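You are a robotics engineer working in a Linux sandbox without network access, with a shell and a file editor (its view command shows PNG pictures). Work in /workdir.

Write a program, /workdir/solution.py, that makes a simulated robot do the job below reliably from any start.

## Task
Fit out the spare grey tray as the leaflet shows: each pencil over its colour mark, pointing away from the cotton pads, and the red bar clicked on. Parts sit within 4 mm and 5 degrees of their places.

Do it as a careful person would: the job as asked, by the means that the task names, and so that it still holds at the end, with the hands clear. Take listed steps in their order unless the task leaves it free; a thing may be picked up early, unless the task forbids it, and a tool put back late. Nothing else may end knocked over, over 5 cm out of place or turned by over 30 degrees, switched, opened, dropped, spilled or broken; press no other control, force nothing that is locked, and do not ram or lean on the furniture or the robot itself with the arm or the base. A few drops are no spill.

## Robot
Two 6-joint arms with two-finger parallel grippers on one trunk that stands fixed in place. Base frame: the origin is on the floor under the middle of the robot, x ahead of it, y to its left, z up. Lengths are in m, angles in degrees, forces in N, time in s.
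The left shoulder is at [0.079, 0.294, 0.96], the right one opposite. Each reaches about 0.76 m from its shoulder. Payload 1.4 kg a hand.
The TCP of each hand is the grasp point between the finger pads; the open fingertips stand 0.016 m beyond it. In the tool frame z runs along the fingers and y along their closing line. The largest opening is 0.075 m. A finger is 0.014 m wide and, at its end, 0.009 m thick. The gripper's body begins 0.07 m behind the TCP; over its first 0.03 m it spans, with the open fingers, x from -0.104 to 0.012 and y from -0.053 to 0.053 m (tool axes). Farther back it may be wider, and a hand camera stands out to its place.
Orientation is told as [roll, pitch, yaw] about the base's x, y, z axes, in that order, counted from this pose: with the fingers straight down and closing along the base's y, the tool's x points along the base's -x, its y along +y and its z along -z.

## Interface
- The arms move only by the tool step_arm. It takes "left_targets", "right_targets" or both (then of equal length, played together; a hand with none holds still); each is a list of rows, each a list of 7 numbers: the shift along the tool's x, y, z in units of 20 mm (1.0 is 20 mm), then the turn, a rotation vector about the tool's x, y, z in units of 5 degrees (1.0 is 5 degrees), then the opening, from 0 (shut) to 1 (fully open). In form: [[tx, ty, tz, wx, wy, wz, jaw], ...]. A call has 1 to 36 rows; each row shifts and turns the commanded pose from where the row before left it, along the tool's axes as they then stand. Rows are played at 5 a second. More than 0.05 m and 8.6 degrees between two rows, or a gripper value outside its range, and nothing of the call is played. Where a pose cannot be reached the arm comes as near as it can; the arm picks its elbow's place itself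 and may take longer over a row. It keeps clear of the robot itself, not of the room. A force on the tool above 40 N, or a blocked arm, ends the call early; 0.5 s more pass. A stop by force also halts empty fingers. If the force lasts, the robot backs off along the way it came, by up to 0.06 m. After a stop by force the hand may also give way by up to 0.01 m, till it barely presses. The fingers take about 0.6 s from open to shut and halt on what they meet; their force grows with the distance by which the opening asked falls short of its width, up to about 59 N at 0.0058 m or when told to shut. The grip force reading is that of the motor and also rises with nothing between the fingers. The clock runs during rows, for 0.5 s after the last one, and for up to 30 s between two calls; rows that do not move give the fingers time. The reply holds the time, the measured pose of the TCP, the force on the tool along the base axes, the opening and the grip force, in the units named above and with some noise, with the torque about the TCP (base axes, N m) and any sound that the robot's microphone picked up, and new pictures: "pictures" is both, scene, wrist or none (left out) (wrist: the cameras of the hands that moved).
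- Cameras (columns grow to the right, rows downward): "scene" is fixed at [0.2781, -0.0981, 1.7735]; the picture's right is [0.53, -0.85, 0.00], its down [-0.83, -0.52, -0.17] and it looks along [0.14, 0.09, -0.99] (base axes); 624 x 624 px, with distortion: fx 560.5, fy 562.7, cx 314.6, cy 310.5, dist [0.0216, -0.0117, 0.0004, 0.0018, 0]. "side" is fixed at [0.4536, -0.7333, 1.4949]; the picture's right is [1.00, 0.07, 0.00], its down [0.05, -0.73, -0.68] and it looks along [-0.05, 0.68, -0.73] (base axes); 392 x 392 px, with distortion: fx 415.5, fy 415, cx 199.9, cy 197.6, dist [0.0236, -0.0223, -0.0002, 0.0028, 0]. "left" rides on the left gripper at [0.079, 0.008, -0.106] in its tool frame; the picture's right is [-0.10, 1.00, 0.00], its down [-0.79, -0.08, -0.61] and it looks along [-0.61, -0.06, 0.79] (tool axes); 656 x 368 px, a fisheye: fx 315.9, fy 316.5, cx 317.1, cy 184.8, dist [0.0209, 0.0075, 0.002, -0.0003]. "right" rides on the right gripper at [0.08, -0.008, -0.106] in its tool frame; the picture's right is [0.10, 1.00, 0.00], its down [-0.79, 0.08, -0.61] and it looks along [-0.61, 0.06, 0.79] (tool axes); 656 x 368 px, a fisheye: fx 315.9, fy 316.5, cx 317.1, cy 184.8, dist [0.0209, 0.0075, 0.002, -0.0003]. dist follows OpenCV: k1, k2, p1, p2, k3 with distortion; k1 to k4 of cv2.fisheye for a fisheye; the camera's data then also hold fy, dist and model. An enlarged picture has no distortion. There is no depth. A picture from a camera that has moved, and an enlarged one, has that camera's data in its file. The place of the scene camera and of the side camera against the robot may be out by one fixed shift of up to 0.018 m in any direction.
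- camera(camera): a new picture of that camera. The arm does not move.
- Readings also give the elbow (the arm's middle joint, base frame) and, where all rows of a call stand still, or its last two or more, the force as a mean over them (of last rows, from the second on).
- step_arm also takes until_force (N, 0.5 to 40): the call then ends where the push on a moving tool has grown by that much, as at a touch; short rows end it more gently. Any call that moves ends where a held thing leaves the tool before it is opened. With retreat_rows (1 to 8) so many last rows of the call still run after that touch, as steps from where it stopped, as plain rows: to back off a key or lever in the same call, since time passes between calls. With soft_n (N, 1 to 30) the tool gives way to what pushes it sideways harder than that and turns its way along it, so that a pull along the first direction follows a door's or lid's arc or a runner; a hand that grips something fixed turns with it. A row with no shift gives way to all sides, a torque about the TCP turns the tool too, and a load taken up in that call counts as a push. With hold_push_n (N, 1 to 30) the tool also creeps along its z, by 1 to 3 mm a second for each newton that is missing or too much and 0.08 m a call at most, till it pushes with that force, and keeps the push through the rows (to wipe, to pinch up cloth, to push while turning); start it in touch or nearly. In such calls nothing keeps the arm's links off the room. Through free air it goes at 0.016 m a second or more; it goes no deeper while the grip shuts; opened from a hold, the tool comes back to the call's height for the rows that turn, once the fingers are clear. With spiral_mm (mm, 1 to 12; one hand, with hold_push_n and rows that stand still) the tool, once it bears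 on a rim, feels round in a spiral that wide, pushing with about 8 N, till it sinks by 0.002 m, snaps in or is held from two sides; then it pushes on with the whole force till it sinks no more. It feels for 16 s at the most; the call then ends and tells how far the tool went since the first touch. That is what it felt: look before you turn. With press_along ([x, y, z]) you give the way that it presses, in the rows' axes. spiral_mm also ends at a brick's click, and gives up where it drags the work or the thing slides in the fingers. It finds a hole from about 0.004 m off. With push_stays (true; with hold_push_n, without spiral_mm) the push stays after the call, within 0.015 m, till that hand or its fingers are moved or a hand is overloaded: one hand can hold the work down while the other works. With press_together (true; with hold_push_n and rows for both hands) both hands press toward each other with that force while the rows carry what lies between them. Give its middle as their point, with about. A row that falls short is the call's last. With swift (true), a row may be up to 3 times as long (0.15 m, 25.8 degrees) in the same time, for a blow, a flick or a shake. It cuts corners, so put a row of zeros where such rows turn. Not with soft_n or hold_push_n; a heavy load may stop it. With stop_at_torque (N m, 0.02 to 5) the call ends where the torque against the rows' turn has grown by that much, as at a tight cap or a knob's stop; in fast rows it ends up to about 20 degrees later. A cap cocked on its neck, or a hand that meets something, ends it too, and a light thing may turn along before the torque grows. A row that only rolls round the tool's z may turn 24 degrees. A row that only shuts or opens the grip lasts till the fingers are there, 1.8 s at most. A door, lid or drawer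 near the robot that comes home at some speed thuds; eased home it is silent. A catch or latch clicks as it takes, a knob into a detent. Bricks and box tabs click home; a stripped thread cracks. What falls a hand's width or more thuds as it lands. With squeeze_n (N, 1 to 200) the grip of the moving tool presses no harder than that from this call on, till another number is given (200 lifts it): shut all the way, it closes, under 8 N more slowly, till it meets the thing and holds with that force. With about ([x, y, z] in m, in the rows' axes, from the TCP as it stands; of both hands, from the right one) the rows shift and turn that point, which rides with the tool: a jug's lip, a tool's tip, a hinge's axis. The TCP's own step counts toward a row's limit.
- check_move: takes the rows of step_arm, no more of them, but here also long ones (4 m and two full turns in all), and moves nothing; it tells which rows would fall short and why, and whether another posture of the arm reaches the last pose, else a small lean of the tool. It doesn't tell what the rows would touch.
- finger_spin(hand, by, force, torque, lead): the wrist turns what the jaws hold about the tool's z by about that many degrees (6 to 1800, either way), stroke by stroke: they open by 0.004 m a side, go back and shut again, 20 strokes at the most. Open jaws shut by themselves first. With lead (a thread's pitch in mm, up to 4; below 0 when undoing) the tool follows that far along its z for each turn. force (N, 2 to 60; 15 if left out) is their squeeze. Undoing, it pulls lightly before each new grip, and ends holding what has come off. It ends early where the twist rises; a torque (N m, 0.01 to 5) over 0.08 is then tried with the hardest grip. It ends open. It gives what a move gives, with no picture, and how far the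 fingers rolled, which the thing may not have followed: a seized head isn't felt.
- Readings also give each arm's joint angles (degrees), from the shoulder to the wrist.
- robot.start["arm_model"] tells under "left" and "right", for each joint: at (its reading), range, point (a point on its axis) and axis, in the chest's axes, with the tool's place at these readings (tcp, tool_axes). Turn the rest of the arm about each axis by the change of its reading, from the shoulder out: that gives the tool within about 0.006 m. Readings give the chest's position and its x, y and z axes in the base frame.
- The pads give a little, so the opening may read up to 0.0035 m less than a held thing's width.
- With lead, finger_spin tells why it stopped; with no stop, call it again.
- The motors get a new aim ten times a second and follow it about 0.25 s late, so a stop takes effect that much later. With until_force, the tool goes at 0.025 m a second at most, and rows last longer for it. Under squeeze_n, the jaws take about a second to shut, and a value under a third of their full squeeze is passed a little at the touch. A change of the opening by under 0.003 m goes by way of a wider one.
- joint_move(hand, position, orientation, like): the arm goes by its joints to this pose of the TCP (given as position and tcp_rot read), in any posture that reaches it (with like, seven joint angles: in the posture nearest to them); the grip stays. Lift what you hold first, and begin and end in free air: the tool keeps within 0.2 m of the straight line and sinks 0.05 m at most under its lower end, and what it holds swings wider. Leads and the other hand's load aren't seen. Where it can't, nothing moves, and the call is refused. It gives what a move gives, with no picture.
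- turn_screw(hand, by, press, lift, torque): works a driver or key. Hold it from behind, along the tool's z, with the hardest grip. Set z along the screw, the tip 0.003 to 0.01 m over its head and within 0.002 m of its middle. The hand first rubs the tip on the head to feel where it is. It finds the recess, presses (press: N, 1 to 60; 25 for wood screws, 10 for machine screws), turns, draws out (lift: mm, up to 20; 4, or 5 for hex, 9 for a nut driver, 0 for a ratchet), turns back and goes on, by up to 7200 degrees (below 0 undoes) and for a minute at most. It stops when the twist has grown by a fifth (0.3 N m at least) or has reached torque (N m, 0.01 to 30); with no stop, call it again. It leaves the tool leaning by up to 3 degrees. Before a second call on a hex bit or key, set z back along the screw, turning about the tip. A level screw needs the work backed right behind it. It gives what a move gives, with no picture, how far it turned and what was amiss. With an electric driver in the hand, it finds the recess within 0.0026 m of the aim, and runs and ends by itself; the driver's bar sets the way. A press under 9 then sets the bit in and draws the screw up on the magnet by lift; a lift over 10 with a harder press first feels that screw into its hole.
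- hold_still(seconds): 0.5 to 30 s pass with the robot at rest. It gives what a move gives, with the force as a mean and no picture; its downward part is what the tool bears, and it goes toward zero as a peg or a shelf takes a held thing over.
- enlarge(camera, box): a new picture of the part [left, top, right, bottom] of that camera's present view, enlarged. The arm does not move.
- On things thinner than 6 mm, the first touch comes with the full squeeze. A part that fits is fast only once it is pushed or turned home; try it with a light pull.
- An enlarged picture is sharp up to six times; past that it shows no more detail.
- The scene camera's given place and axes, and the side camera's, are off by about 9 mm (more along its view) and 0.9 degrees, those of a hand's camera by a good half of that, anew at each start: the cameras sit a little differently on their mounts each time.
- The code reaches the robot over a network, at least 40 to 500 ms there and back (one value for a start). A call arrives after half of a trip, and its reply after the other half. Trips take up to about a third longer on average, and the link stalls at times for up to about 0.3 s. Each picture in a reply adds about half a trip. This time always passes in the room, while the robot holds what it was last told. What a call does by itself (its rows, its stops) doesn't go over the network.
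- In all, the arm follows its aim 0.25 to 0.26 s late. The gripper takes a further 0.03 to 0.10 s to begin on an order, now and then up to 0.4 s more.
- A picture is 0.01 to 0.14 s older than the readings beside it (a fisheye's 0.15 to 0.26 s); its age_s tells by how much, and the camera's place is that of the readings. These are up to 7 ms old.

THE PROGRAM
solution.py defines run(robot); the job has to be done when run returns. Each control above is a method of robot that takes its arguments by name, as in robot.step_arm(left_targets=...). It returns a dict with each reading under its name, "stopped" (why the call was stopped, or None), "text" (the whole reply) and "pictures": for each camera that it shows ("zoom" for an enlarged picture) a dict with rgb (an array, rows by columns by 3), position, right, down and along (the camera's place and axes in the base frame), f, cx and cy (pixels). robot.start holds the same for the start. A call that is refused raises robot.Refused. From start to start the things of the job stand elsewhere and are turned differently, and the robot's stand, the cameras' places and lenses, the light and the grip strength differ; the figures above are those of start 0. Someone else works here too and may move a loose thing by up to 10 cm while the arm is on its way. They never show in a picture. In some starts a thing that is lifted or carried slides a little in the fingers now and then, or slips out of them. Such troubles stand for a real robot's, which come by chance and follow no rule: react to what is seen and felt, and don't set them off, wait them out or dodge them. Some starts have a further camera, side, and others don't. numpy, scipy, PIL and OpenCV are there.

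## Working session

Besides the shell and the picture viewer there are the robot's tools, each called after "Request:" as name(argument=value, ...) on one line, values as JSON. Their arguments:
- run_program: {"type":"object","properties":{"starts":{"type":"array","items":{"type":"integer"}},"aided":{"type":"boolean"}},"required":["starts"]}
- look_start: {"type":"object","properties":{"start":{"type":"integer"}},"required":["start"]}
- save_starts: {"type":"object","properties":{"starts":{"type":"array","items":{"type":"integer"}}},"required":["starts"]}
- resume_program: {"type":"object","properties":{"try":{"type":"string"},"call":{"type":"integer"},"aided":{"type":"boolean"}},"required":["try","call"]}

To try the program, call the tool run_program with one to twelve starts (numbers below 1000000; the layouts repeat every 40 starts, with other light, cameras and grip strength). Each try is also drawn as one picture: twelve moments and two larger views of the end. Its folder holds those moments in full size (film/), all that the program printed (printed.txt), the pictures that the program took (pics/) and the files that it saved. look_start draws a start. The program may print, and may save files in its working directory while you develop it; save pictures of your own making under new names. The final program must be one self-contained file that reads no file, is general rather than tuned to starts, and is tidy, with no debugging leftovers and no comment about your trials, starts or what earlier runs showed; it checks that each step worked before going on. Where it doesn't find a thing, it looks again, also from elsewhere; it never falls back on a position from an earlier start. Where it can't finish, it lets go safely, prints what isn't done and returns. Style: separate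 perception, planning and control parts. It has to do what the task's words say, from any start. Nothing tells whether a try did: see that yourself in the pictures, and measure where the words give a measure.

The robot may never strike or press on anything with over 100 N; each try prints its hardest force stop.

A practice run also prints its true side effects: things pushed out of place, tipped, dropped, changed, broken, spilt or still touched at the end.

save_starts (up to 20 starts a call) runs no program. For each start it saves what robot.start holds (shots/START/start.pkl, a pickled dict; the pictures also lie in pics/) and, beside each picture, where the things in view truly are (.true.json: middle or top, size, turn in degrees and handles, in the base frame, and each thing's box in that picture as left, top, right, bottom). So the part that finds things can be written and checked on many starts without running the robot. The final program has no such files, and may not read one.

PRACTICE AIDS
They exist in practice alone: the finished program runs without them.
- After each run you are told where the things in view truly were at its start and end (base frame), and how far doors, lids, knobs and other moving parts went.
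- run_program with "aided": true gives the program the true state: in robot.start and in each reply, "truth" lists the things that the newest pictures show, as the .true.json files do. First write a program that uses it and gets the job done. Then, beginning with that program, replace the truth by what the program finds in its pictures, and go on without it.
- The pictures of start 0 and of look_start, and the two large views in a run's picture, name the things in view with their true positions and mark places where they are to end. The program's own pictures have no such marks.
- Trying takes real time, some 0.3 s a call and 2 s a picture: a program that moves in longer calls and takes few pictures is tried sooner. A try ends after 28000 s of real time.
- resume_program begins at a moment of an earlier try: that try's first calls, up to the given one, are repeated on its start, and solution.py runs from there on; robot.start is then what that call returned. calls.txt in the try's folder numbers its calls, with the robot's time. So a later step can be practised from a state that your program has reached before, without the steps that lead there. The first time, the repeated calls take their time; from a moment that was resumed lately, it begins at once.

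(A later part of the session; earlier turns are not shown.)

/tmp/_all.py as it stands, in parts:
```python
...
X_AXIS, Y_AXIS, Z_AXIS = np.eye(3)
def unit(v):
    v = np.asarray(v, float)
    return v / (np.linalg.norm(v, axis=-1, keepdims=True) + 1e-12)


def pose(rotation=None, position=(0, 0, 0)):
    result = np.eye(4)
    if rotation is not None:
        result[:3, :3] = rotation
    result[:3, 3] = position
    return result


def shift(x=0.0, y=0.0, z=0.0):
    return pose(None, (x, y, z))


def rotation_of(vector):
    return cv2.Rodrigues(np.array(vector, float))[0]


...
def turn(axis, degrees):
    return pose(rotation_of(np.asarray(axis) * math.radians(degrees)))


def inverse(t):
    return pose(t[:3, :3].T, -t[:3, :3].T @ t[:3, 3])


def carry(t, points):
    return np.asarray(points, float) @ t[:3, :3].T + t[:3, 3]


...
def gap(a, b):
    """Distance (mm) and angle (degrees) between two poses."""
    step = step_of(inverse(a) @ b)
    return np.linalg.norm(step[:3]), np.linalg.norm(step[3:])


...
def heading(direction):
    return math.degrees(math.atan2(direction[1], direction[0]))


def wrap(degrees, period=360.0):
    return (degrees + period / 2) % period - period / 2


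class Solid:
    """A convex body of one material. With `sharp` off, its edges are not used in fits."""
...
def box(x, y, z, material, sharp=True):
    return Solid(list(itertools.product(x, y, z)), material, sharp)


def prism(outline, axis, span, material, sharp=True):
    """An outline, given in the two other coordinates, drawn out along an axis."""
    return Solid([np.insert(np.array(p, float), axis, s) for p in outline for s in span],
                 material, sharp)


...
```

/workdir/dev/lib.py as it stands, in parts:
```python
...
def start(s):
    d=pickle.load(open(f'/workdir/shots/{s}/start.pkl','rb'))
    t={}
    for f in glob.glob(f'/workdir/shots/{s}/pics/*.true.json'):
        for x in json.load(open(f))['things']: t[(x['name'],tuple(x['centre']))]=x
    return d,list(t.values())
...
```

```bash
cd /workdir; cat > src/20_model.py <<'E'
# ======================================================================
# Models: the board, the tray, the parts and the hand
#
# The board's frame has its origin on the board under the tray's middle, x across the tray
# (from the red mark to the pink one), y along it (from the marks to the pads) and z up.
# A part's frame has its origin in the part's middle, x along it and z up as it is to sit.
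# ======================================================================

UNKNOWN = "unknown"
COLOURS = ("red", "orange", "yellow", "green", "turquoise", "blue", "purple", "pink")
TONES = {name: np.log(np.array(rgb) + 8.0) for name, rgb in {
    "wood": (165, 140, 95), "table": (172, 168, 145), "backdrop": (150, 140, 115),
    "floor": (111, 101, 82), "wall": (92, 86, 73), "rim": (112, 108, 97), "rail": (125, 94, 60),
    "red": (184, 50, 44), "orange": (241, 122, 45), "yellow": (255, 215, 45),
    "green": (83, 166, 58), "turquoise": (55, 169, 147), "blue": (56, 80, 157),
    "purple": (125, 64, 123), "pink": (238, 143, 152), "cedar": (215, 160, 108),
    "divider": (215, 208, 180), "rest": (58, 56, 50), "bar": (185, 62, 48),
    "pads": (215, 203, 176), "pink eraser": (222, 120, 105), "green eraser": (92, 142, 82),
    "finger": (55, 52, 46)}.items()}
SIDE_SHADE = 0.45

BOARD_X, BOARD_Y, TABLE_Z = (-85, 255), (-305, 375), -8.0
WORK_X, WORK_Y = (-175, 385), (-440, 470)
FLOOR_Z, RIM_Z = 4.1, 30.0
TRAY_HALF = (67.0, 151.0)
PITCH = 15.5
DIVIDER_Y, REST_Y, BAR_Y, PENCIL_Y = 38.5, (-5.0, -105.0), -55.0, -58.0
RACK_X, RACK_Y, RACK_Z = -48.0 + 38.0 * np.arange(8), 275.0, 18.8
DIVIDER_STAND = (175.0, 120.0)
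PENCIL_RADIUS = 3.55
FINGERTIP, FULL_OPENING = 16.0, 75.0


def rod(axis, span, centre, radii, material, sides=12, sharp=True):
    angles = np.arange(sides) * 2 * np.pi / sides
    return Solid([np.insert(np.array(centre) + r * np.array([math.cos(a), math.sin(a)]), axis, s)
                  for a in angles for s, r in zip(span, radii)], material, sharp)


def notched(span, notches, depth, heights, width, material):
    """A rail along x with V notches in its top."""
    low, high = heights
    solids = [box(span, width, (low, high - depth), material)]
    for a, b in zip([None] + list(notches), list(notches) + [None]):
        left = [(span[0], high - depth), (span[0], high)] if a is None else [(a, high - depth), (a + depth, high)]
        right = [(span[1], high - depth), (span[1], high)] if b is None else [(b, high - depth), (b - depth, high)]
        solids.append(prism(left + right, 1, width, material))
    return solids


def mark_x(colour):
    return (COLOURS.index(colour) - 3.5) * PITCH


def board_solids():
    solids = [box(BOARD_X, BOARD_Y, (TABLE_Z, 0), "wood"),
              box((-100, 330), (-350, 470), (-40, TABLE_Z), "table", False)]
    for s in (-1, 1):
        for t in (-1, 1):
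            solids.append(box((s * 71, s * 77), (t * 135, t * 161), (0, 7), "rail"))
            solids.append(box((s * 51, s * 77), (t * 155, t * 161), (0, 7), "rail"))
        for y, half in ((-10, 3.4), (55, 3.4), (DIVIDER_STAND[1], 1.9)):
            solids.append(box((145, 205), (y + s * half, y + s * (half + 4)), (0, 5.5), "rail"))
    for y in (RACK_Y - 45, RACK_Y + 45):
        solids += notched((-65, 235), RACK_X, 7, (0, 20.8), (y - 4, y + 4), "rail")
    return solids


def tray_solids():
    wx, wy = TRAY_HALF
    solids = [box((-wx, wx), (-wy, wy), (0, FLOOR_Z), "floor", False)]
    for colour in COLOURS:
        x = (mark_x(colour) - 4, mark_x(colour) + 4)
        solids.append(box(x, (-146, -122), (FLOOR_Z, FLOOR_Z + 0.1), colour))
        solids.append(box(x, (-wy, -wy + 0.3), (5, 27), colour))
    for s in (-1, 1):
        solids.append(box((s * wx, s * (wx + 2.1)), (-149, 149), (0, 28.5), "wall"))
        solids.append(box((-65, 65), (s * wy, s * (wy + 2)), (0, 28.5), "wall"))
        solids.append(rod(1, (-149, 149), (s * 68.65, 28.9), (1.3, 1.3), "rim"))
        solids.append(rod(0, (-65, 65), (s * 152.6, 28.9), (1.3, 1.3), "rim"))
        for t in (-1, 1):
            solids.append(box((s * 65, s * 70.3), (t * 149, t * 154.3), (0, 30.3), UNKNOWN, False))
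            solids.append(box((s * 69, s * 73), (BAR_Y + t * 7.7, BAR_Y + t * 10.7), (16, 30), UNKNOWN, False))
        for y, half, top in ((DIVIDER_Y, 5, 28), (REST_Y[0], 6.4, 20), (REST_Y[1], 6.4, 20)):
            solids.append(box((s * 62, s * wx), (y - half, y + half), (0, top), UNKNOWN, False))
    ribs = [((x - 1.5, x + 1.5), (52, 142)) for x in (-2.5, 1.9, 53.1)]
    ribs += [((-60, -10), (y - 1.5, y + 1.5)) for y in (61, 91.7, 105.3, 135.7)]
    return solids + [box(x, y, (0, 10), UNKNOWN, False) for x, y in ribs]


def surroundings():
    """What the hand must keep clear of besides: the table top and the leaning leaflet."""
    return [box((-400, 700), (-700, 900), (-60, TABLE_Z), "table", False),
            prism([(345, TABLE_Z), (520, 327), (600, 327), (600, TABLE_Z)], 1, (-450, 420), UNKNOWN, False)]


def block(size, material, bevel=0.8):
    half = np.array(size) / 2
    return [Solid([np.array(signs) * (half - bevel * (np.arange(3) != axis))
                   for signs in itertools.product((-1, 1), repeat=3) for axis in range(3)], material)]


def pencil_solids(colour):
    r = PENCIL_RADIUS
    return [rod(0, (-87.5, 69), (0, 0), (r, r), colour, 16),
            rod(0, (69, 81), (0, 0), (r, 1.6), "cedar", 8),
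            rod(0, (81, 87.3), (0, 0), (1.6, 0.3), colour, 8)]


def rest_solids():
    return notched((-66.3, 66.3), [mark_x(c) for c in COLOURS], 6.9, (-8.8, 8.8), (-3, 3), "rest")


def bar_solids():
    solids = [box((-73.5, 73.5), (-7, 7), (-3.1, -0.6), "bar"),
              box((-24, 24), (-4, 4), (-0.6, 11.4), "bar"),
              box((-58.7, 58.7), (-5, 5), (-9.3, -3.1), "bar")]
    return solids + [prism([(s * 73.5, -3.1), (s * 70.6, -3.1), (s * 70.6, -9.5), (s * 72.5, -11.4),
                            (s * 73.5, -11.4)], 1, (-7, 7), "bar") for s in (-1, 1)]


def finger_solids(opening, material="finger"):
    """The two fingers in the tool's frame."""
    sections = [(FINGERTIP, 6.5, -6.5, 0.1, 2.95, 2.95), (-11.1, 6.4, -28.5, 0.78, 7.9, 4.0),
                (-50.0, 7.0, -65.7, 4.2, 24.0, 10.0)]
    return [Solid([(x, side * (opening / 2 + y), z) for z, front, back, inner, outer, rear in pair
                   for x, y in ((front, inner), (back, inner), (front, outer), (back, rear))], material)
            for side in (-1, 1) for pair in (sections[:2], sections[1:])]


def hand_mask(opening):
    """What of the hand may hide things from its camera, with a margin."""
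    solids = [box((-104, 16), (-opening / 2 - 30, opening / 2 + 30), (-75, -49), UNKNOWN, False),
              box((-104, 16), (-56, 56), (-130, -62), UNKNOWN, False)]
    for finger in finger_solids(opening):
        grown = finger.corners[:, None] + 0.8 * np.array(list(itertools.product((-1, 1), repeat=3)))
        solids.append(Solid(grown.reshape(-1, 3), UNKNOWN, False))
    return solids
E
cat > src/40_kinematics.py <<'E'
# ======================================================================
# Planning: arm kinematics, and the error between readings and the true hand
# ======================================================================

JOINTS = [0, 1, 3, 4, 5, 6]


def tool_reading(reply, hand):
    rotation = Rotation.from_euler("xyz", reply[hand + "_tcp_rot"], degrees=True).as_matrix()
    return pose(rotation @ np.diag([-1.0, 1, -1]), np.array(reply[hand + "_position"]) * 1000)


class Kinematics:
    """An arm in the base frame: a turning shoulder, three pitch joints, a swing and a roll."""

    ZERO = np.array([0.0, 0, 90, 0, 90, 0])

    def __init__(self, start, hand):
        model = start["arm_model"][hand]
        chest = shift(*np.array(start["chest position"]) * 1000)
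        self.low, self.high = np.array(model["range"])[JOINTS].T
        self.points = carry(chest, np.array(model["point"])[JOINTS] * 1000)
        self.axes = unit(np.array(model["axis"])[JOINTS])
        self.tool = chest @ pose(np.array(model["tool_axes"]).T, np.array(model["tcp"]) * 1000)
        self.points, axes, tool = self.chain(2 * self.ZERO - np.array(model["at"])[JOINTS])
        self.points[:, 1] = self.points[0, 1]
        self.axes, self.tool = np.round(axes), pose(np.round(tool[:3, :3]), tool[:3, 3])
        self.tool[1, 3] = self.points[0, 1]
        self.wrist = np.array([self.points[4, 0], self.points[0, 1], self.points[5, 2]])
        self.points[3, 2] = self.wrist[2]

    def chain(self, joints):
        """The joints' points and axes and the tool's pose."""
        t, points, axes = np.eye(4), [], []
        for point, axis, angle in zip(self.points, self.axes, np.radians(joints - self.ZERO)):
            points.append(carry(t, point))
            axes.append(t[:3, :3] @ axis)
            rotation = rotation_of(axis * angle)
            t = t @ pose(rotation, point - rotation @ point)
        return np.array(points), np.array(axes), t @ self.tool

    def forward(self, joints):
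        return self.chain(joints)[2]

    def solve(self, target):
        """The joint angles for a pose, elbow up; None if it is too far or too near."""
        wrist = carry(target @ inverse(self.tool), self.wrist) - self.points[0]
        azimuth = heading(wrist)
        rotation = turn(Z_AXIS, -azimuth)[:3, :3] @ target[:3, :3] @ self.tool[:3, :3].T
        swing = math.asin(np.clip(rotation[1, 0], -1, 1))
        pitch = math.atan2(-rotation[2, 0], rotation[0, 0])
        roll = math.atan2(-rotation[1, 2], rotation[1, 1])
        shoulder, upper, fore = np.diff(self.points[:4], axis=0)
        link = self.wrist[0] - self.points[3, 0]
        out = math.hypot(*wrist[:2]) - shoulder[0] - link * math.cos(pitch)
        up = wrist[2] - shoulder[2] + link * math.sin(pitch)
        a, b = np.linalg.norm(upper), np.linalg.norm(fore)
        cosine = (out * out + up * up - a * a - b * b) / (2 * a * b)
        if abs(cosine) > 1:
            return None
        bend = math.acos(cosine)
        lean = math.atan2(out, up) - math.atan2(b * math.sin(bend), a + b * cosine)
        second = lean - math.atan2(upper[0], upper[2])
        third = lean + bend - math.atan2(fore[0], fore[2]) - second
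        angles = np.degrees([0, second, third, pitch - second - third,
                             swing * self.axes[4, 2], roll * self.axes[5, 0]])
        angles[0] = azimuth * self.axes[0, 2]
        return self.ZERO + wrap(angles)

    def slack(self, joints):
        """Degrees to the nearest joint limit or to the stretched elbow; negative if beyond."""
        if joints is None:
            return -90.0
        return min((joints - self.low).min(), (self.high - joints).min(), (joints[2] - 26) / 2)

    def jacobian(self, joints):
        """Small tool motions (tool frame) per degree of each joint, and the joints' loads."""
        points, axes, tool = self.chain(joints)
        rotation = tool[:3, :3]
        slopes = np.vstack([rotation.T @ np.cross(axes, tool[:3, 3] - points).T * math.radians(1),
                            rotation.T @ axes.T])
        masses = [((points[1] + points[2]) / 2, 1.3, 2), ((points[2] + points[3]) / 2, 1.0, 3),
                  (points[4], 0.5, 4), (carry(tool, (-40, 0, -110)), 0.9, 6)]
        loads = np.zeros(6)
        for centre, mass, carriers in masses:
            loads[:carriers] += (np.cross(centre - points, (0, 0, -0.0098 * mass)) * axes).sum(1)[:carriers]
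        return slopes, loads
E
cat > dev/t10.py <<'E'
exec(open('/workdir/dev/lib.py').read())
R=[]
for run in ('004_start0','006_start0','005_start14'):
  st,log=pickle.load(open(f'runs/{run}/log.pkl','rb'))
  K={h:Kinematics(st,h) for h in('left','right')}
  prev={}
  for tag,h,p,Rm,r in log:
    if Rm is None: continue
    q=K[h].solve(tool_reading(r,h)); qc=K[h].solve(pose(Rm,p*1000))
    if q is None or qc is None or abs(q-qc).max()>3: continue
    chk=gap(K[h].forward(q),tool_reading(r,h))
    if run=='004_start0' and tag in('a','y+','y-','x+','x-','z+','z-') or run=='005_start14':
        print(run[:3],h[0],'%2s'%tag,'dqc',(qc-prev.get(h,qc)).round(1),'err',(q-qc), 'rd',abs(q-np.array(r[h+'_joint angles'])[JOINTS]).max().round(2),np.round(chk[0],2), K[h].jacobian(q)[1][1:5].round(1) if run[:3]=='005' else '')
    prev[h]=qc
E
python3 dev/t10.py
```

```text
004 r  a dqc [0. 0. 0. 0. 0. 0.] err [-0.14 -0.51  0.25  0.7   0.08 -0.24] rd 0.08 0.0 
004 r y+ dqc [ 0.1  0.1 -0.1  0.1  0.   0.1] err [-0.35 -0.71  0.07  0.01 -0.12 -0.45] rd 0.09 0.0 
004 r y+ dqc [ 0.1  0.1 -0.1  0.1  0.   0.1] err [-0.3  -0.58  0.13  0.05 -0.13 -0.5 ] rd 0.03 0.0 
004 r y+ dqc [ 0.1  0.1 -0.1  0.1  0.   0.1] err [-0.31 -0.71  0.26  0.04 -0.13 -0.51] rd 0.06 0.0 
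004 r y+ dqc [ 0.1  0.1 -0.2  0.1  0.   0.1] err [-0.41 -0.66  0.34  0.06 -0.08 -0.61] rd 0.14 0.0 
004 r y+ dqc [ 0.1  0.1 -0.2  0.1  0.   0.1] err [-0.39 -0.8   0.55 -0.06 -0.17 -0.59] rd 0.08 0.0 
004 r y+ dqc [ 0.1  0.1 -0.2  0.1  0.   0.1] err [-0.32 -0.72  0.74 -0.2  -0.13 -0.52] rd 0.03 0.0 
004 r y- dqc [-0.1 -0.1  0.2 -0.1  0.  -0.1] err [-0.28 -0.62  0.57 -0.14 -0.13 -0.38] rd 0.08 0.0 
004 r y- dqc [-0.1 -0.1  0.2 -0.1  0.  -0.1] err [-0.07 -0.52  0.41 -0.07 -0.13 -0.27] rd 0.06 0.0 
004 r y- dqc [-0.1 -0.1  0.2 -0.1  0.  -0.1] err [-0.15 -0.4   0.21  0.01 -0.13 -0.15] rd 0.05 0.0 
004 r y- dqc [-0.1 -0.1  0.1 -0.1  0.  -0.1] err [-0.03 -0.32  0.07  0.07 -0.13 -0.03] rd 0.07 0.0 
004 r y- dqc [-0.1 -0.1  0.1 -0.1  0.  -0.1] err [ 0.11 -0.22 -0.09  0.13 -0.13  0.11] rd 0.09 0.0 
004 r y- dqc [-0.1 -0.1  0.1 -0.1  0.  -0.1] err [ 0.15 -0.18 -0.22  0.22 -0.13  0.15] rd 0.07 0.0 
004 r x+ dqc [-0.1  0.2 -0.3  0.1  0.  -0.1] err [ 0.2  -0.32  0.05  0.09 -0.13  0.2 ] rd 0.05 0.0 
004 r x+ dqc [-0.1  0.2 -0.3  0.1  0.  -0.1] err [ 0.27 -0.49  0.33 -0.02 -0.13  0.27] rd 0.05 0.0 
004 r x+ dqc [-0.1  0.2 -0.3  0.1  0.  -0.1] err [ 0.26 -0.67  0.63 -0.14 -0.13  0.26] rd 0.06 0.0 
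004 r x+ dqc [-0.1  0.2 -0.3  0.1  0.  -0.1] err [ 0.3  -0.79  0.84 -0.23 -0.13  0.3 ] rd 0.06 0.0 
004 r x+ dqc [-0.1  0.2 -0.3  0.1  0.  -0.1] err [ 0.27 -0.69  0.75 -0.33 -0.08  0.27] rd 0.05 0.0 
004 r x+ dqc [-0.1  0.2 -0.3  0.1  0.  -0.1] err [ 0.26 -0.75  0.81 -0.47 -0.13  0.16] rd 0.05 0.0 
004 r x- dqc [ 0.1 -0.2  0.3 -0.1  0.   0.1] err [ 0.15 -0.47  0.39 -0.19 -0.08  0.15] rd 0.16 0.0 
004 r x- dqc [ 0.1 -0.2  0.3 -0.1  0.   0.1] err [ 0.12 -0.39  0.23 -0.2  -0.04  0.02] rd 0.06 0.0 
004 r x- dqc [ 0.1 -0.2  0.3 -0.1  0.   0.1] err [-0.   -0.27  0.03 -0.16 -0.13 -0.1 ] rd 0.06 0.0 
004 r x- dqc [ 0.1 -0.2  0.3 -0.1  0.   0.1] err [-0.03 -0.12 -0.23 -0.06 -0.13 -0.13] rd 0.04 0.0 
004 r x- dqc [ 0.1 -0.2  0.3 -0.1  0.   0.1] err [-0.08  0.04 -0.49  0.05 -0.13 -0.18] rd 0.06 0.0 
004 r x- dqc [ 0.1 -0.2  0.3 -0.1  0.   0.1] err [-0.1   0.22 -0.41  0.23 -0.13 -0.3 ] rd 0.07 0.0 
004 r z+ dqc [ 0.  -0.1 -0.1  0.2  0.   0. ] err [-0.12  0.3  -0.27  0.02 -0.13 -0.32] rd 0.1 0.0 
004 r z+ dqc [ 0.  -0.1 -0.1  0.2  0.   0. ] err [-0.12  0.4  -0.2  -0.15 -0.13 -0.32] rd 0.11 0.0 
004 r z+ dqc [ 0.  -0.1 -0.1  0.2  0.   0. ] err [-0.11  0.5  -0.09 -0.37 -0.13 -0.31] rd 0.07 0.0 
004 r z+ dqc [ 0.  -0.1 -0.1  0.2  0.   0. ] err [-0.07  0.58 -0.01 -0.48 -0.05 -0.27] rd 0.08 0.0 
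004 r z+ dqc [ 0.  -0.1 -0.1  0.2  0.   0. ] err [-0.07  0.69  0.07 -0.67 -0.05 -0.27] rd 0.08 0.0 
004 r z+ dqc [ 0.  -0.1 -0.1  0.2  0.   0. ] err [-0.09  0.75  0.14 -0.49 -0.1  -0.29] rd 0.09 0.0 
004 r z- dqc [ 0.   0.1  0.1 -0.2  0.   0. ] err [-0.08  0.68  0.05 -0.33 -0.1  -0.28] rd 0.09 0.0 
004 r z- dqc [ 0.   0.1  0.1 -0.2  0.   0. ] err [-0.08  0.56 -0.04 -0.12 -0.1  -0.28] rd 0.1 0.0 
004 r z- dqc [ 0.   0.1  0.1 -0.2  0.   0. ] err [-0.09  0.48 -0.14  0.06 -0.1  -0.29] rd 0.17 0.0 
004 r z- dqc [ 0.   0.1  0.1 -0.2  0.   0. ] err [-0.08  0.35 -0.19  0.24 -0.1  -0.28] rd 0.16 0.0 
004 r z- dqc [ 0.   0.1  0.1 -0.2  0.   0. ] err [-0.08  0.24 -0.27  0.43 -0.1  -0.28] rd 0.16 0.0 
004 r z- dqc [ 0.   0.1  0.1 -0.2  0.   0. ] err [ 0.01  0.12 -0.22  0.37 -0.14 -0.29] rd 0.1 0.0 
005 l    dqc [0. 0. 0. 0. 0. 0.] err [ 0.38 -1.46  1.77 -0.28  0.5   0.47] rd 0.1 0.0 [ 6.2  4.9  0.2 -0. ]
005 r    dqc [0. 0. 0. 0. 0. 0.] err [ 0.53 -0.46  0.67 -0.49  0.76  0.73] rd 0.07 0.0 [ 6.3  4.9  0.2 -0. ]
005 r  w dqc [ 83.7  -6.4  26.2 -19.7   0.   83.7] err [ 0.03 -0.82  1.28 -0.12 -0.58  0.03] rd 0.1 0.0 [5.2 4.7 0.2 0. ]
005 r  w dqc [  0.    8.7  12.4 -21.1   0.    0. ] err [ 0.16 -0.63 -0.42  0.45 -0.56  0.26] rd 0.08 0.0 [5.8 4.  0.2 0. ]
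005 r  w dqc [10.3 10.7 -9.5 -1.2  0.  10.3] err [-0.35 -0.66  1.21 -0.31 -0.63 -0.45] rd 0.1 0.0 [7.  3.9 0.2 0. ]
005 r  w dqc [  3.8  -3.1   1.8   1.3   0.  -56.2] err [-0.45  0.54  0.01  0.04 -0.38  0.15] rd 0.08 0.0 [ 6.8  3.9  0.1 -0. ]
005 r  w dqc [  9.8   7.  -10.7   3.7   0.  -20.2] err [-0.33 -0.98  0.86 -0.33 -0.41  0.47] rd 0.1 0.0 [ 7.7  4.2  0.2 -0. ]
005 r  w dqc [ -1.9  13.5 -22.6   9.1   0.   -1.9] err [-0.12 -1.39  1.76 -1.02 -0.46 -0.02] rd 0.06 0.0 [ 9.6  4.5  0.2 -0. ]
005 r  w dqc [-26.6 -37.   48.9 -11.9   0.  123.4] err [ 0.44  0.57 -0.57  0.39  0.11 -0.16] rd 0.09 0.0 [4.7 4.  0.2 0. ]
005 r  w dqc [ -0.9  17.6 -22.6   5.    0.  -60.9] err [-0.08 -0.38  0.44 -0.28  0.23  0.32] rd 0.07 0.0 [7.2 4.2 0.2 0. ]
005 r    dqc [-78.1 -10.9 -24.   34.9   0.  -78.1] err [ 0.24 -0.26  0.43 -0.54  0.96  0.33] rd 0.06 0.0 [ 6.4  4.9  0.2 -0. ]
005 l  w dqc [ 96.4   5.6  11.7 -17.3   0.   96.4] err [ 0.16 -0.38  0.85 -0.4  -0.5  -0.04] rd 0.07 0.0 [7.  4.7 0.2 0. ]
005 l  w dqc [  0.    7.3  11.9 -19.2   0.    0. ] err [ 0.38 -0.6  -0.74  0.69 -0.49  0.18] rd 0.11 0.0 [7.4 4.2 0.2 0. ]
005 l  w dqc [  6.2  10.6 -11.7   1.1   0.    6.2] err [ 0.05 -0.68  0.29 -0.15 -0.43 -0.15] rd 0.07 0.0 [8.7 4.2 0.2 0. ]
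005 l  w dqc [ 14.6  22.3 -42.5  20.3   0.  -75.4] err [-0.3  -0.16 -0.63  0.3  -0.11  0.3 ] rd 0.09 0.0 [11.4  4.8  0.2 -0. ]
005 l  w dqc [-24.7 -16.7  28.  -11.3   0.    5.3] err [ 0.12  0.53 -0.75 -0.16 -0.13 -0.97] rd 0.07 0.0 [ 9.7  4.5  0.2 -0. ]
005 l  w dqc [-16.8 -28.2  45.9 -17.7   0.  -46.8] err [-0.22  0.11 -0.16 -0.2  -0.55 -0.92] rd 0.11 0.0 [ 5.5  3.8  0.2 -0. ]
005 l  w dqc [-11.3   5.1  -6.8   1.7   0.   78.7] err [ 0.27 -0.01 -0.53 -0.34 -0.73 -0.93] rd 0.09 0.0 [6.3 3.9 0.2 0. ]
005 l  w dqc [-7.6 -8.1 10.6 -2.5  0.  72.4] err [ 0.    0.7  -0.82 -0.01 -0.82 -1.29] rd 0.23 0.0 [5.1 3.8 0.2 0. ]
005 l  j dqc [0. 0. 0. 0. 0. 0.] err [ 0.    0.62 -0.69 -0.26 -0.83 -1.19] rd 0.16 0.0 [5.1 3.8 0.2 0. ]
005 l  j dqc [0. 0. 0. 0. 0. 0.] err [-0.05  0.63 -0.68 -0.07 -0.91 -1.15] rd 0.15 0.0 [5.1 3.8 0.2 0. ]
```

```bash
cd /workdir && ls -la . src dev runs && cat src/00_head.py src/10_geometry.py src/20_model.py
```

```text
.:
total 48
drwxr-xr-x  9 agent agent 4096 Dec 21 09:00 .
drwxr-xr-x 22 root  root  4096 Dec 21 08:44 ..
drwxr-xr-x  2 agent agent 4096 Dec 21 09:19 dev
-rw-r--r--  1 agent agent  726 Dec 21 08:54 m.py
drwxr-xr-x  2 agent agent 4096 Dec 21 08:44 pics
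drwxr-xr-x  7 agent agent 4096 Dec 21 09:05 runs
drwxr-xr-x 42 agent agent 4096 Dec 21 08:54 shots
-rw-r--r--  1 agent agent 4419 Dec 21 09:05 solution.py
drwxr-xr-x  2 agent agent 4096 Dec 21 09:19 src
drwxr-xr-x  3 agent agent 4096 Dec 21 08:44 start0
drwxr-xr-x  2 agent agent 4096 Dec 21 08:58 v

dev:
total 68
drwxr-xr-x 2 agent agent 4096 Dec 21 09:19 .
drwxr-xr-x 9 agent agent 4096 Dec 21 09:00 ..
-rw-r--r-- 1 agent agent 2757 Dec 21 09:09 ba.py
-rw-r--r-- 1 agent agent 2464 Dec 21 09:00 base0.py
-rw-r--r-- 1 agent agent 1902 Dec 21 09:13 lib.py
-rw-r--r-- 1 agent agent 4437 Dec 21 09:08 model0.py
-rw-r--r-- 1 agent agent 1220 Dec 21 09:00 t1.py
-rw-r--r-- 1 agent agent  789 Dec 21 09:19 t10.py
-rw-r--r-- 1 agent agent 1896 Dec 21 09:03 t2.py
-rw-r--r-- 1 agent agent  695 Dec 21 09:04 t3.py
-rw-r--r-- 1 agent agent 1948 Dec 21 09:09 t4.py
-rw-r--r-- 1 agent agent 1301 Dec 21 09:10 t5.py
-rw-r--r-- 1 agent agent  880 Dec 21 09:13 t6.py
-rw-r--r-- 1 agent agent 1444 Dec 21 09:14 t7.py
-rw-r--r-- 1 agent agent 2480 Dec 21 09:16 t8.py
-rw-r--r-- 1 agent agent  613 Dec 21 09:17 t9.py

runs:
total 28
drwxr-xr-x 7 agent agent 4096 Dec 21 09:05 .
drwxr-xr-x 9 agent agent 4096 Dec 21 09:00 ..
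drwxr-xr-x 4 agent agent 4096 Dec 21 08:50 002_start0
drwxr-xr-x 4 agent agent 4096 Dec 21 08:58 004_start0
drwxr-xr-x 4 agent agent 4096 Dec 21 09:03 005_start14
drwxr-xr-x 4 agent agent 4096 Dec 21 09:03 005_start5
drwxr-xr-x 4 agent agent 4096 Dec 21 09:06 006_start0

src:
total 52
drwxr-xr-x 2 agent agent 4096 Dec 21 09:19 .
drwxr-xr-x 9 agent agent 4096 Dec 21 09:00 ..
-rw-r--r-- 1 agent agent  221 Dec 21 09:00 00_head.py
-rw-r--r-- 1 agent agent 5025 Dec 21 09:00 10_geometry.py
-rw-r--r-- 1 agent agent 6979 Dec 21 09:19 20_model.py
-rw-r--r-- 1 agent agent 3129 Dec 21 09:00 30_view.py
-rw-r--r-- 1 agent agent 8344 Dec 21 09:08 31_fit.py
-rw-r--r-- 1 agent agent 4456 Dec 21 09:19 40_kinematics.py
import copy
import itertools
import math

import cv2
import numpy as np
from scipy import ndimage
from scipy.optimize import least_squares
from scipy.spatial import ConvexHull
from scipy.spatial.transform import Rotation
# ======================================================================
# Geometry: rigid poses (4 x 4, millimetres) and convex solids
# ======================================================================

X_AXIS, Y_AXIS, Z_AXIS = np.eye(3)


def unit(v):
    v = np.asarray(v, float)
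    return v / (np.linalg.norm(v, axis=-1, keepdims=True) + 1e-12)


def pose(rotation=None, position=(0, 0, 0)):
    result = np.eye(4)
    if rotation is not None:
        result[:3, :3] = rotation
    result[:3, 3] = position
    return result


def shift(x=0.0, y=0.0, z=0.0):
    return pose(None, (x, y, z))


def rotation_of(vector):
    return cv2.Rodrigues(np.array(vector, float))[0]


def vector_of(rotation):
    return Rotation.from_matrix(rotation[:3, :3]).as_rotvec()


def turn(axis, degrees):
    return pose(rotation_of(np.asarray(axis) * math.radians(degrees)))


def inverse(t):
    return pose(t[:3, :3].T, -t[:3, :3].T @ t[:3, 3])


def carry(t, points):
    return np.asarray(points, float) @ t[:3, :3].T + t[:3, 3]


def nudge(step):
    """The pose of a small motion: a shift (mm), then a rotation vector (degrees)."""
    return pose(rotation_of(np.radians(step[3:])), step[:3])


def step_of(t):
    return np.r_[t[:3, 3], np.degrees(vector_of(t))]


def gap(a, b):
    """Distance (mm) and angle (degrees) between two poses."""
    step = step_of(inverse(a) @ b)
    return np.linalg.norm(step[:3]), np.linalg.norm(step[3:])


def blend(a, b, share):
    rotation = a[:3, :3] @ rotation_of(vector_of(a[:3, :3].T @ b[:3, :3]) * share)
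    return pose(rotation, a[:3, 3] + (b[:3, 3] - a[:3, 3]) * share)


def heading(direction):
    return math.degrees(math.atan2(direction[1], direction[0]))


def wrap(degrees, period=360.0):
    return (degrees + period / 2) % period - period / 2


class Solid:
    """A convex body of one material. With `sharp` off, its edges are not used in fits."""

    def __init__(self, corners, material, sharp=True):
        corners = np.asarray(corners, float)
        hull = ConvexHull(corners)
        _, first, face = np.unique(np.round(hull.equations, 4) + 0.0, axis=0,
                                   return_index=True, return_inverse=True)
        face = face.ravel()
        edges = set()
        for i, (simplex, beside) in enumerate(zip(hull.simplices, hull.neighbors)):
            for k in range(3):
                if face[i] != face[beside[k]]:
                    edges.add(tuple(sorted(np.delete(simplex, k))))
        self.material = material
        self.corners = corners[hull.vertices]
        self.planes = hull.equations[first]
        self.edges = corners[np.array(sorted(edges))] if sharp else np.zeros((0, 2, 3))

    def at(self, t):
        other = copy.copy(self)
        other.corners = carry(t, self.corners)
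        other.edges = carry(t, self.edges)
        other.planes = self.planes @ inverse(t)
        return other


def box(x, y, z, material, sharp=True):
    return Solid(list(itertools.product(x, y, z)), material, sharp)


def prism(outline, axis, span, material, sharp=True):
    """An outline, given in the two other coordinates, drawn out along an axis."""
    return Solid([np.insert(np.array(p, float), axis, s) for p in outline for s in span],
                 material, sharp)


def placed(solids, t):
    return [s.at(t) for s in solids]


def cast(solids, origin, directions):
    """For each ray: the index of the first solid hit (-1: none), its range and its normal."""
    count = len(directions)
    index, ranges, normals = np.full(count, -1), np.full(count, np.inf), np.zeros((count, 3))
    origin = np.asarray(origin, float)
    for i, solid in enumerate(solids):
        middle = (solid.corners.min(0) + solid.corners.max(0)) / 2
        radius2 = ((solid.corners - middle) ** 2).sum(1).max()
        offset = middle - origin
        near = np.flatnonzero(offset @ offset - (directions @ offset) ** 2 <= radius2)
        if not len(near):
            continue
        rate = solid.planes[:, :3] @ directions[near].T
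        rate[np.abs(rate) < 1e-9] = 1e-9
        reach = -(solid.planes[:, :3] @ origin + solid.planes[:, 3])[:, None] / rate
        entries = np.where(rate < 0, reach, -np.inf)
        entry, leave = entries.max(0), np.where(rate > 0, reach, np.inf).min(0)
        hit = (entry < leave) & (entry > 0) & (entry < ranges[near])
        rays = near[hit]
        index[rays], ranges[rays] = i, entry[hit]
        normals[rays] = solid.planes[entries[:, hit].argmax(0), :3]
    return index, ranges, normals


def clearance(solids, points):
    """How far each point lies outside the nearest solid (a lower bound; negative inside)."""
    result = np.full(len(points), np.inf)
    low, high = points.min(0) - 40, points.max(0) + 40
    for solid in solids:
        if (solid.corners.min(0) < high).all() and (solid.corners.max(0) > low).all():
            result = np.minimum(result, (solid.planes[:, :3] @ points.T
                                         + solid.planes[:, 3:]).max(0))
    return result
# ======================================================================
# Models: the board, the tray, the parts and the hand
#
# The board's frame has its origin on the board under the tray's middle, x across the tray
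# (from the red mark to the pink one), y along it (from the marks to the pads) and z up.
# A part's frame has its origin in the part's middle, x along it and z up as it is to sit.
# ======================================================================

UNKNOWN = "unknown"
COLOURS = ("red", "orange", "yellow", "green", "turquoise", "blue", "purple", "pink")
TONES = {name: np.log(np.array(rgb) + 8.0) for name, rgb in {
    "wood": (165, 140, 95), "table": (172, 168, 145), "backdrop": (150, 140, 115),
    "floor": (111, 101, 82), "wall": (92, 86, 73), "rim": (112, 108, 97), "rail": (125, 94, 60),
    "red": (184, 50, 44), "orange": (241, 122, 45), "yellow": (255, 215, 45),
    "green": (83, 166, 58), "turquoise": (55, 169, 147), "blue": (56, 80, 157),
    "purple": (125, 64, 123), "pink": (238, 143, 152), "cedar": (215, 160, 108),
    "divider": (215, 208, 180), "rest": (58, 56, 50), "bar": (185, 62, 48),
    "pads": (215, 203, 176), "pink eraser": (222, 120, 105), "green eraser": (92, 142, 82),
    "finger": (55, 52, 46)}.items()}
SIDE_SHADE = 0.45

BOARD_X, BOARD_Y, TABLE_Z = (-85, 255), (-305, 375), -8.0
WORK_X, WORK_Y = (-175, 385), (-440, 470)
FLOOR_Z, RIM_Z = 4.1, 30.0
TRAY_HALF = (67.0, 151.0)
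PITCH = 15.5
DIVIDER_Y, REST_Y, BAR_Y, PENCIL_Y = 38.5, (-5.0, -105.0), -55.0, -58.0
RACK_X, RACK_Y, RACK_Z = -48.0 + 38.0 * np.arange(8), 275.0, 18.8
DIVIDER_STAND = (175.0, 120.0)
PENCIL_RADIUS = 3.55
FINGERTIP, FULL_OPENING = 16.0, 75.0


def rod(axis, span, centre, radii, material, sides=12, sharp=True):
    angles = np.arange(sides) * 2 * np.pi / sides
    return Solid([np.insert(np.array(centre) + r * np.array([math.cos(a), math.sin(a)]), axis, s)
                  for a in angles for s, r in zip(span, radii)], material, sharp)


def notched(span, notches, depth, heights, width, material):
    """A rail along x with V notches in its top."""
    low, high = heights
    solids = [box(span, width, (low, high - depth), material)]
    for a, b in zip([None] + list(notches), list(notches) + [None]):
        left = [(span[0], high - depth), (span[0], high)] if a is None else [(a, high - depth), (a + depth, high)]
        right = [(span[1], high - depth), (span[1], high)] if b is None else [(b, high - depth), (b - depth, high)]
        solids.append(prism(left + right, 1, width, material))
    return solids


def mark_x(colour):
    return (COLOURS.index(colour) - 3.5) * PITCH


def board_solids():
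    solids = [box(BOARD_X, BOARD_Y, (TABLE_Z, 0), "wood"),
              box((-100, 330), (-350, 470), (-40, TABLE_Z), "table", False)]
    for s in (-1, 1):
        for t in (-1, 1):
            solids.append(box((s * 71, s * 77), (t * 135, t * 161), (0, 7), "rail"))
            solids.append(box((s * 51, s * 77), (t * 155, t * 161), (0, 7), "rail"))
        for y, half in ((-10, 3.4), (55, 3.4), (DIVIDER_STAND[1], 1.9)):
            solids.append(box((145, 205), (y + s * half, y + s * (half + 4)), (0, 5.5), "rail"))
    for y in (RACK_Y - 45, RACK_Y + 45):
        solids += notched((-65, 235), RACK_X, 7, (0, 20.8), (y - 4, y + 4), "rail")
    return solids


def tray_solids():
    wx, wy = TRAY_HALF
    solids = [box((-wx, wx), (-wy, wy), (0, FLOOR_Z), "floor", False)]
    for colour in COLOURS:
        x = (mark_x(colour) - 4, mark_x(colour) + 4)
        solids.append(box(x, (-146, -122), (FLOOR_Z, FLOOR_Z + 0.1), colour))
        solids.append(box(x, (-wy, -wy + 0.3), (5, 27), colour))
    for s in (-1, 1):
        solids.append(box((s * wx, s * (wx + 2.1)), (-149, 149), (0, 28.5), "wall"))
        solids.append(box((-65, 65), (s * wy, s * (wy + 2)), (0, 28.5), "wall"))
        solids.append(rod(1, (-149, 149), (s * 68.65, 28.9), (1.3, 1.3), "rim"))
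        solids.append(rod(0, (-65, 65), (s * 152.6, 28.9), (1.3, 1.3), "rim"))
        for t in (-1, 1):
            solids.append(box((s * 65, s * 70.3), (t * 149, t * 154.3), (0, 30.3), UNKNOWN, False))
            solids.append(box((s * 69, s * 73), (BAR_Y + t * 7.7, BAR_Y + t * 10.7), (16, 30), UNKNOWN, False))
        for y, half, top in ((DIVIDER_Y, 5, 28), (REST_Y[0], 6.4, 20), (REST_Y[1], 6.4, 20)):
            solids.append(box((s * 62, s * wx), (y - half, y + half), (0, top), UNKNOWN, False))
    ribs = [((x - 1.5, x + 1.5), (52, 142)) for x in (-2.5, 1.9, 53.1)]
    ribs += [((-60, -10), (y - 1.5, y + 1.5)) for y in (61, 91.7, 105.3, 135.7)]
    return solids + [box(x, y, (0, 10), UNKNOWN, False) for x, y in ribs]


def surroundings():
    """What the hand must keep clear of besides: the table top and the leaning leaflet."""
    return [box((-400, 700), (-700, 900), (-60, TABLE_Z), "table", False),
            prism([(345, TABLE_Z), (520, 327), (600, 327), (600, TABLE_Z)], 1, (-450, 420), UNKNOWN, False)]


def block(size, material, bevel=0.8):
    half = np.array(size) / 2
    return [Solid([np.array(signs) * (half - bevel * (np.arange(3) != axis))
                   for signs in itertools.product((-1, 1), repeat=3) for axis in range(3)], material)]


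def pencil_solids(colour):
    r = PENCIL_RADIUS
    return [rod(0, (-87.5, 69), (0, 0), (r, r), colour, 16),
            rod(0, (69, 81), (0, 0), (r, 1.6), "cedar", 8),
            rod(0, (81, 87.3), (0, 0), (1.6, 0.3), colour, 8)]


def rest_solids():
    return notched((-66.3, 66.3), [mark_x(c) for c in COLOURS], 6.9, (-8.8, 8.8), (-3, 3), "rest")


def bar_solids():
    solids = [box((-73.5, 73.5), (-7, 7), (-3.1, -0.6), "bar"),
              box((-24, 24), (-4, 4), (-0.6, 11.4), "bar"),
              box((-58.7, 58.7), (-5, 5), (-9.3, -3.1), "bar")]
    return solids + [prism([(s * 73.5, -3.1), (s * 70.6, -3.1), (s * 70.6, -9.5), (s * 72.5, -11.4),
                            (s * 73.5, -11.4)], 1, (-7, 7), "bar") for s in (-1, 1)]


def finger_solids(opening, material="finger"):
    """The two fingers in the tool's frame."""
    sections = [(FINGERTIP, 6.5, -6.5, 0.1, 2.95, 2.95), (-11.1, 6.4, -28.5, 0.78, 7.9, 4.0),
                (-50.0, 7.0, -65.7, 4.2, 24.0, 10.0)]
    return [Solid([(x, side * (opening / 2 + y), z) for z, front, back, inner, outer, rear in pair
                   for x, y in ((front, inner), (back, inner), (front, outer), (back, rear))], material)
            for side in (-1, 1) for pair in (sections[:2], sections[1:])]


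def hand_mask(opening):
    """What of the hand may hide things from its camera, with a margin."""
    solids = [box((-104, 16), (-opening / 2 - 30, opening / 2 + 30), (-75, -49), UNKNOWN, False),
              box((-104, 16), (-56, 56), (-130, -62), UNKNOWN, False)]
    for finger in finger_solids(opening):
        grown = finger.corners[:, None] + 0.8 * np.array(list(itertools.product((-1, 1), repeat=3)))
        solids.append(Solid(grown.reshape(-1, 3), UNKNOWN, False))
    return solids
```

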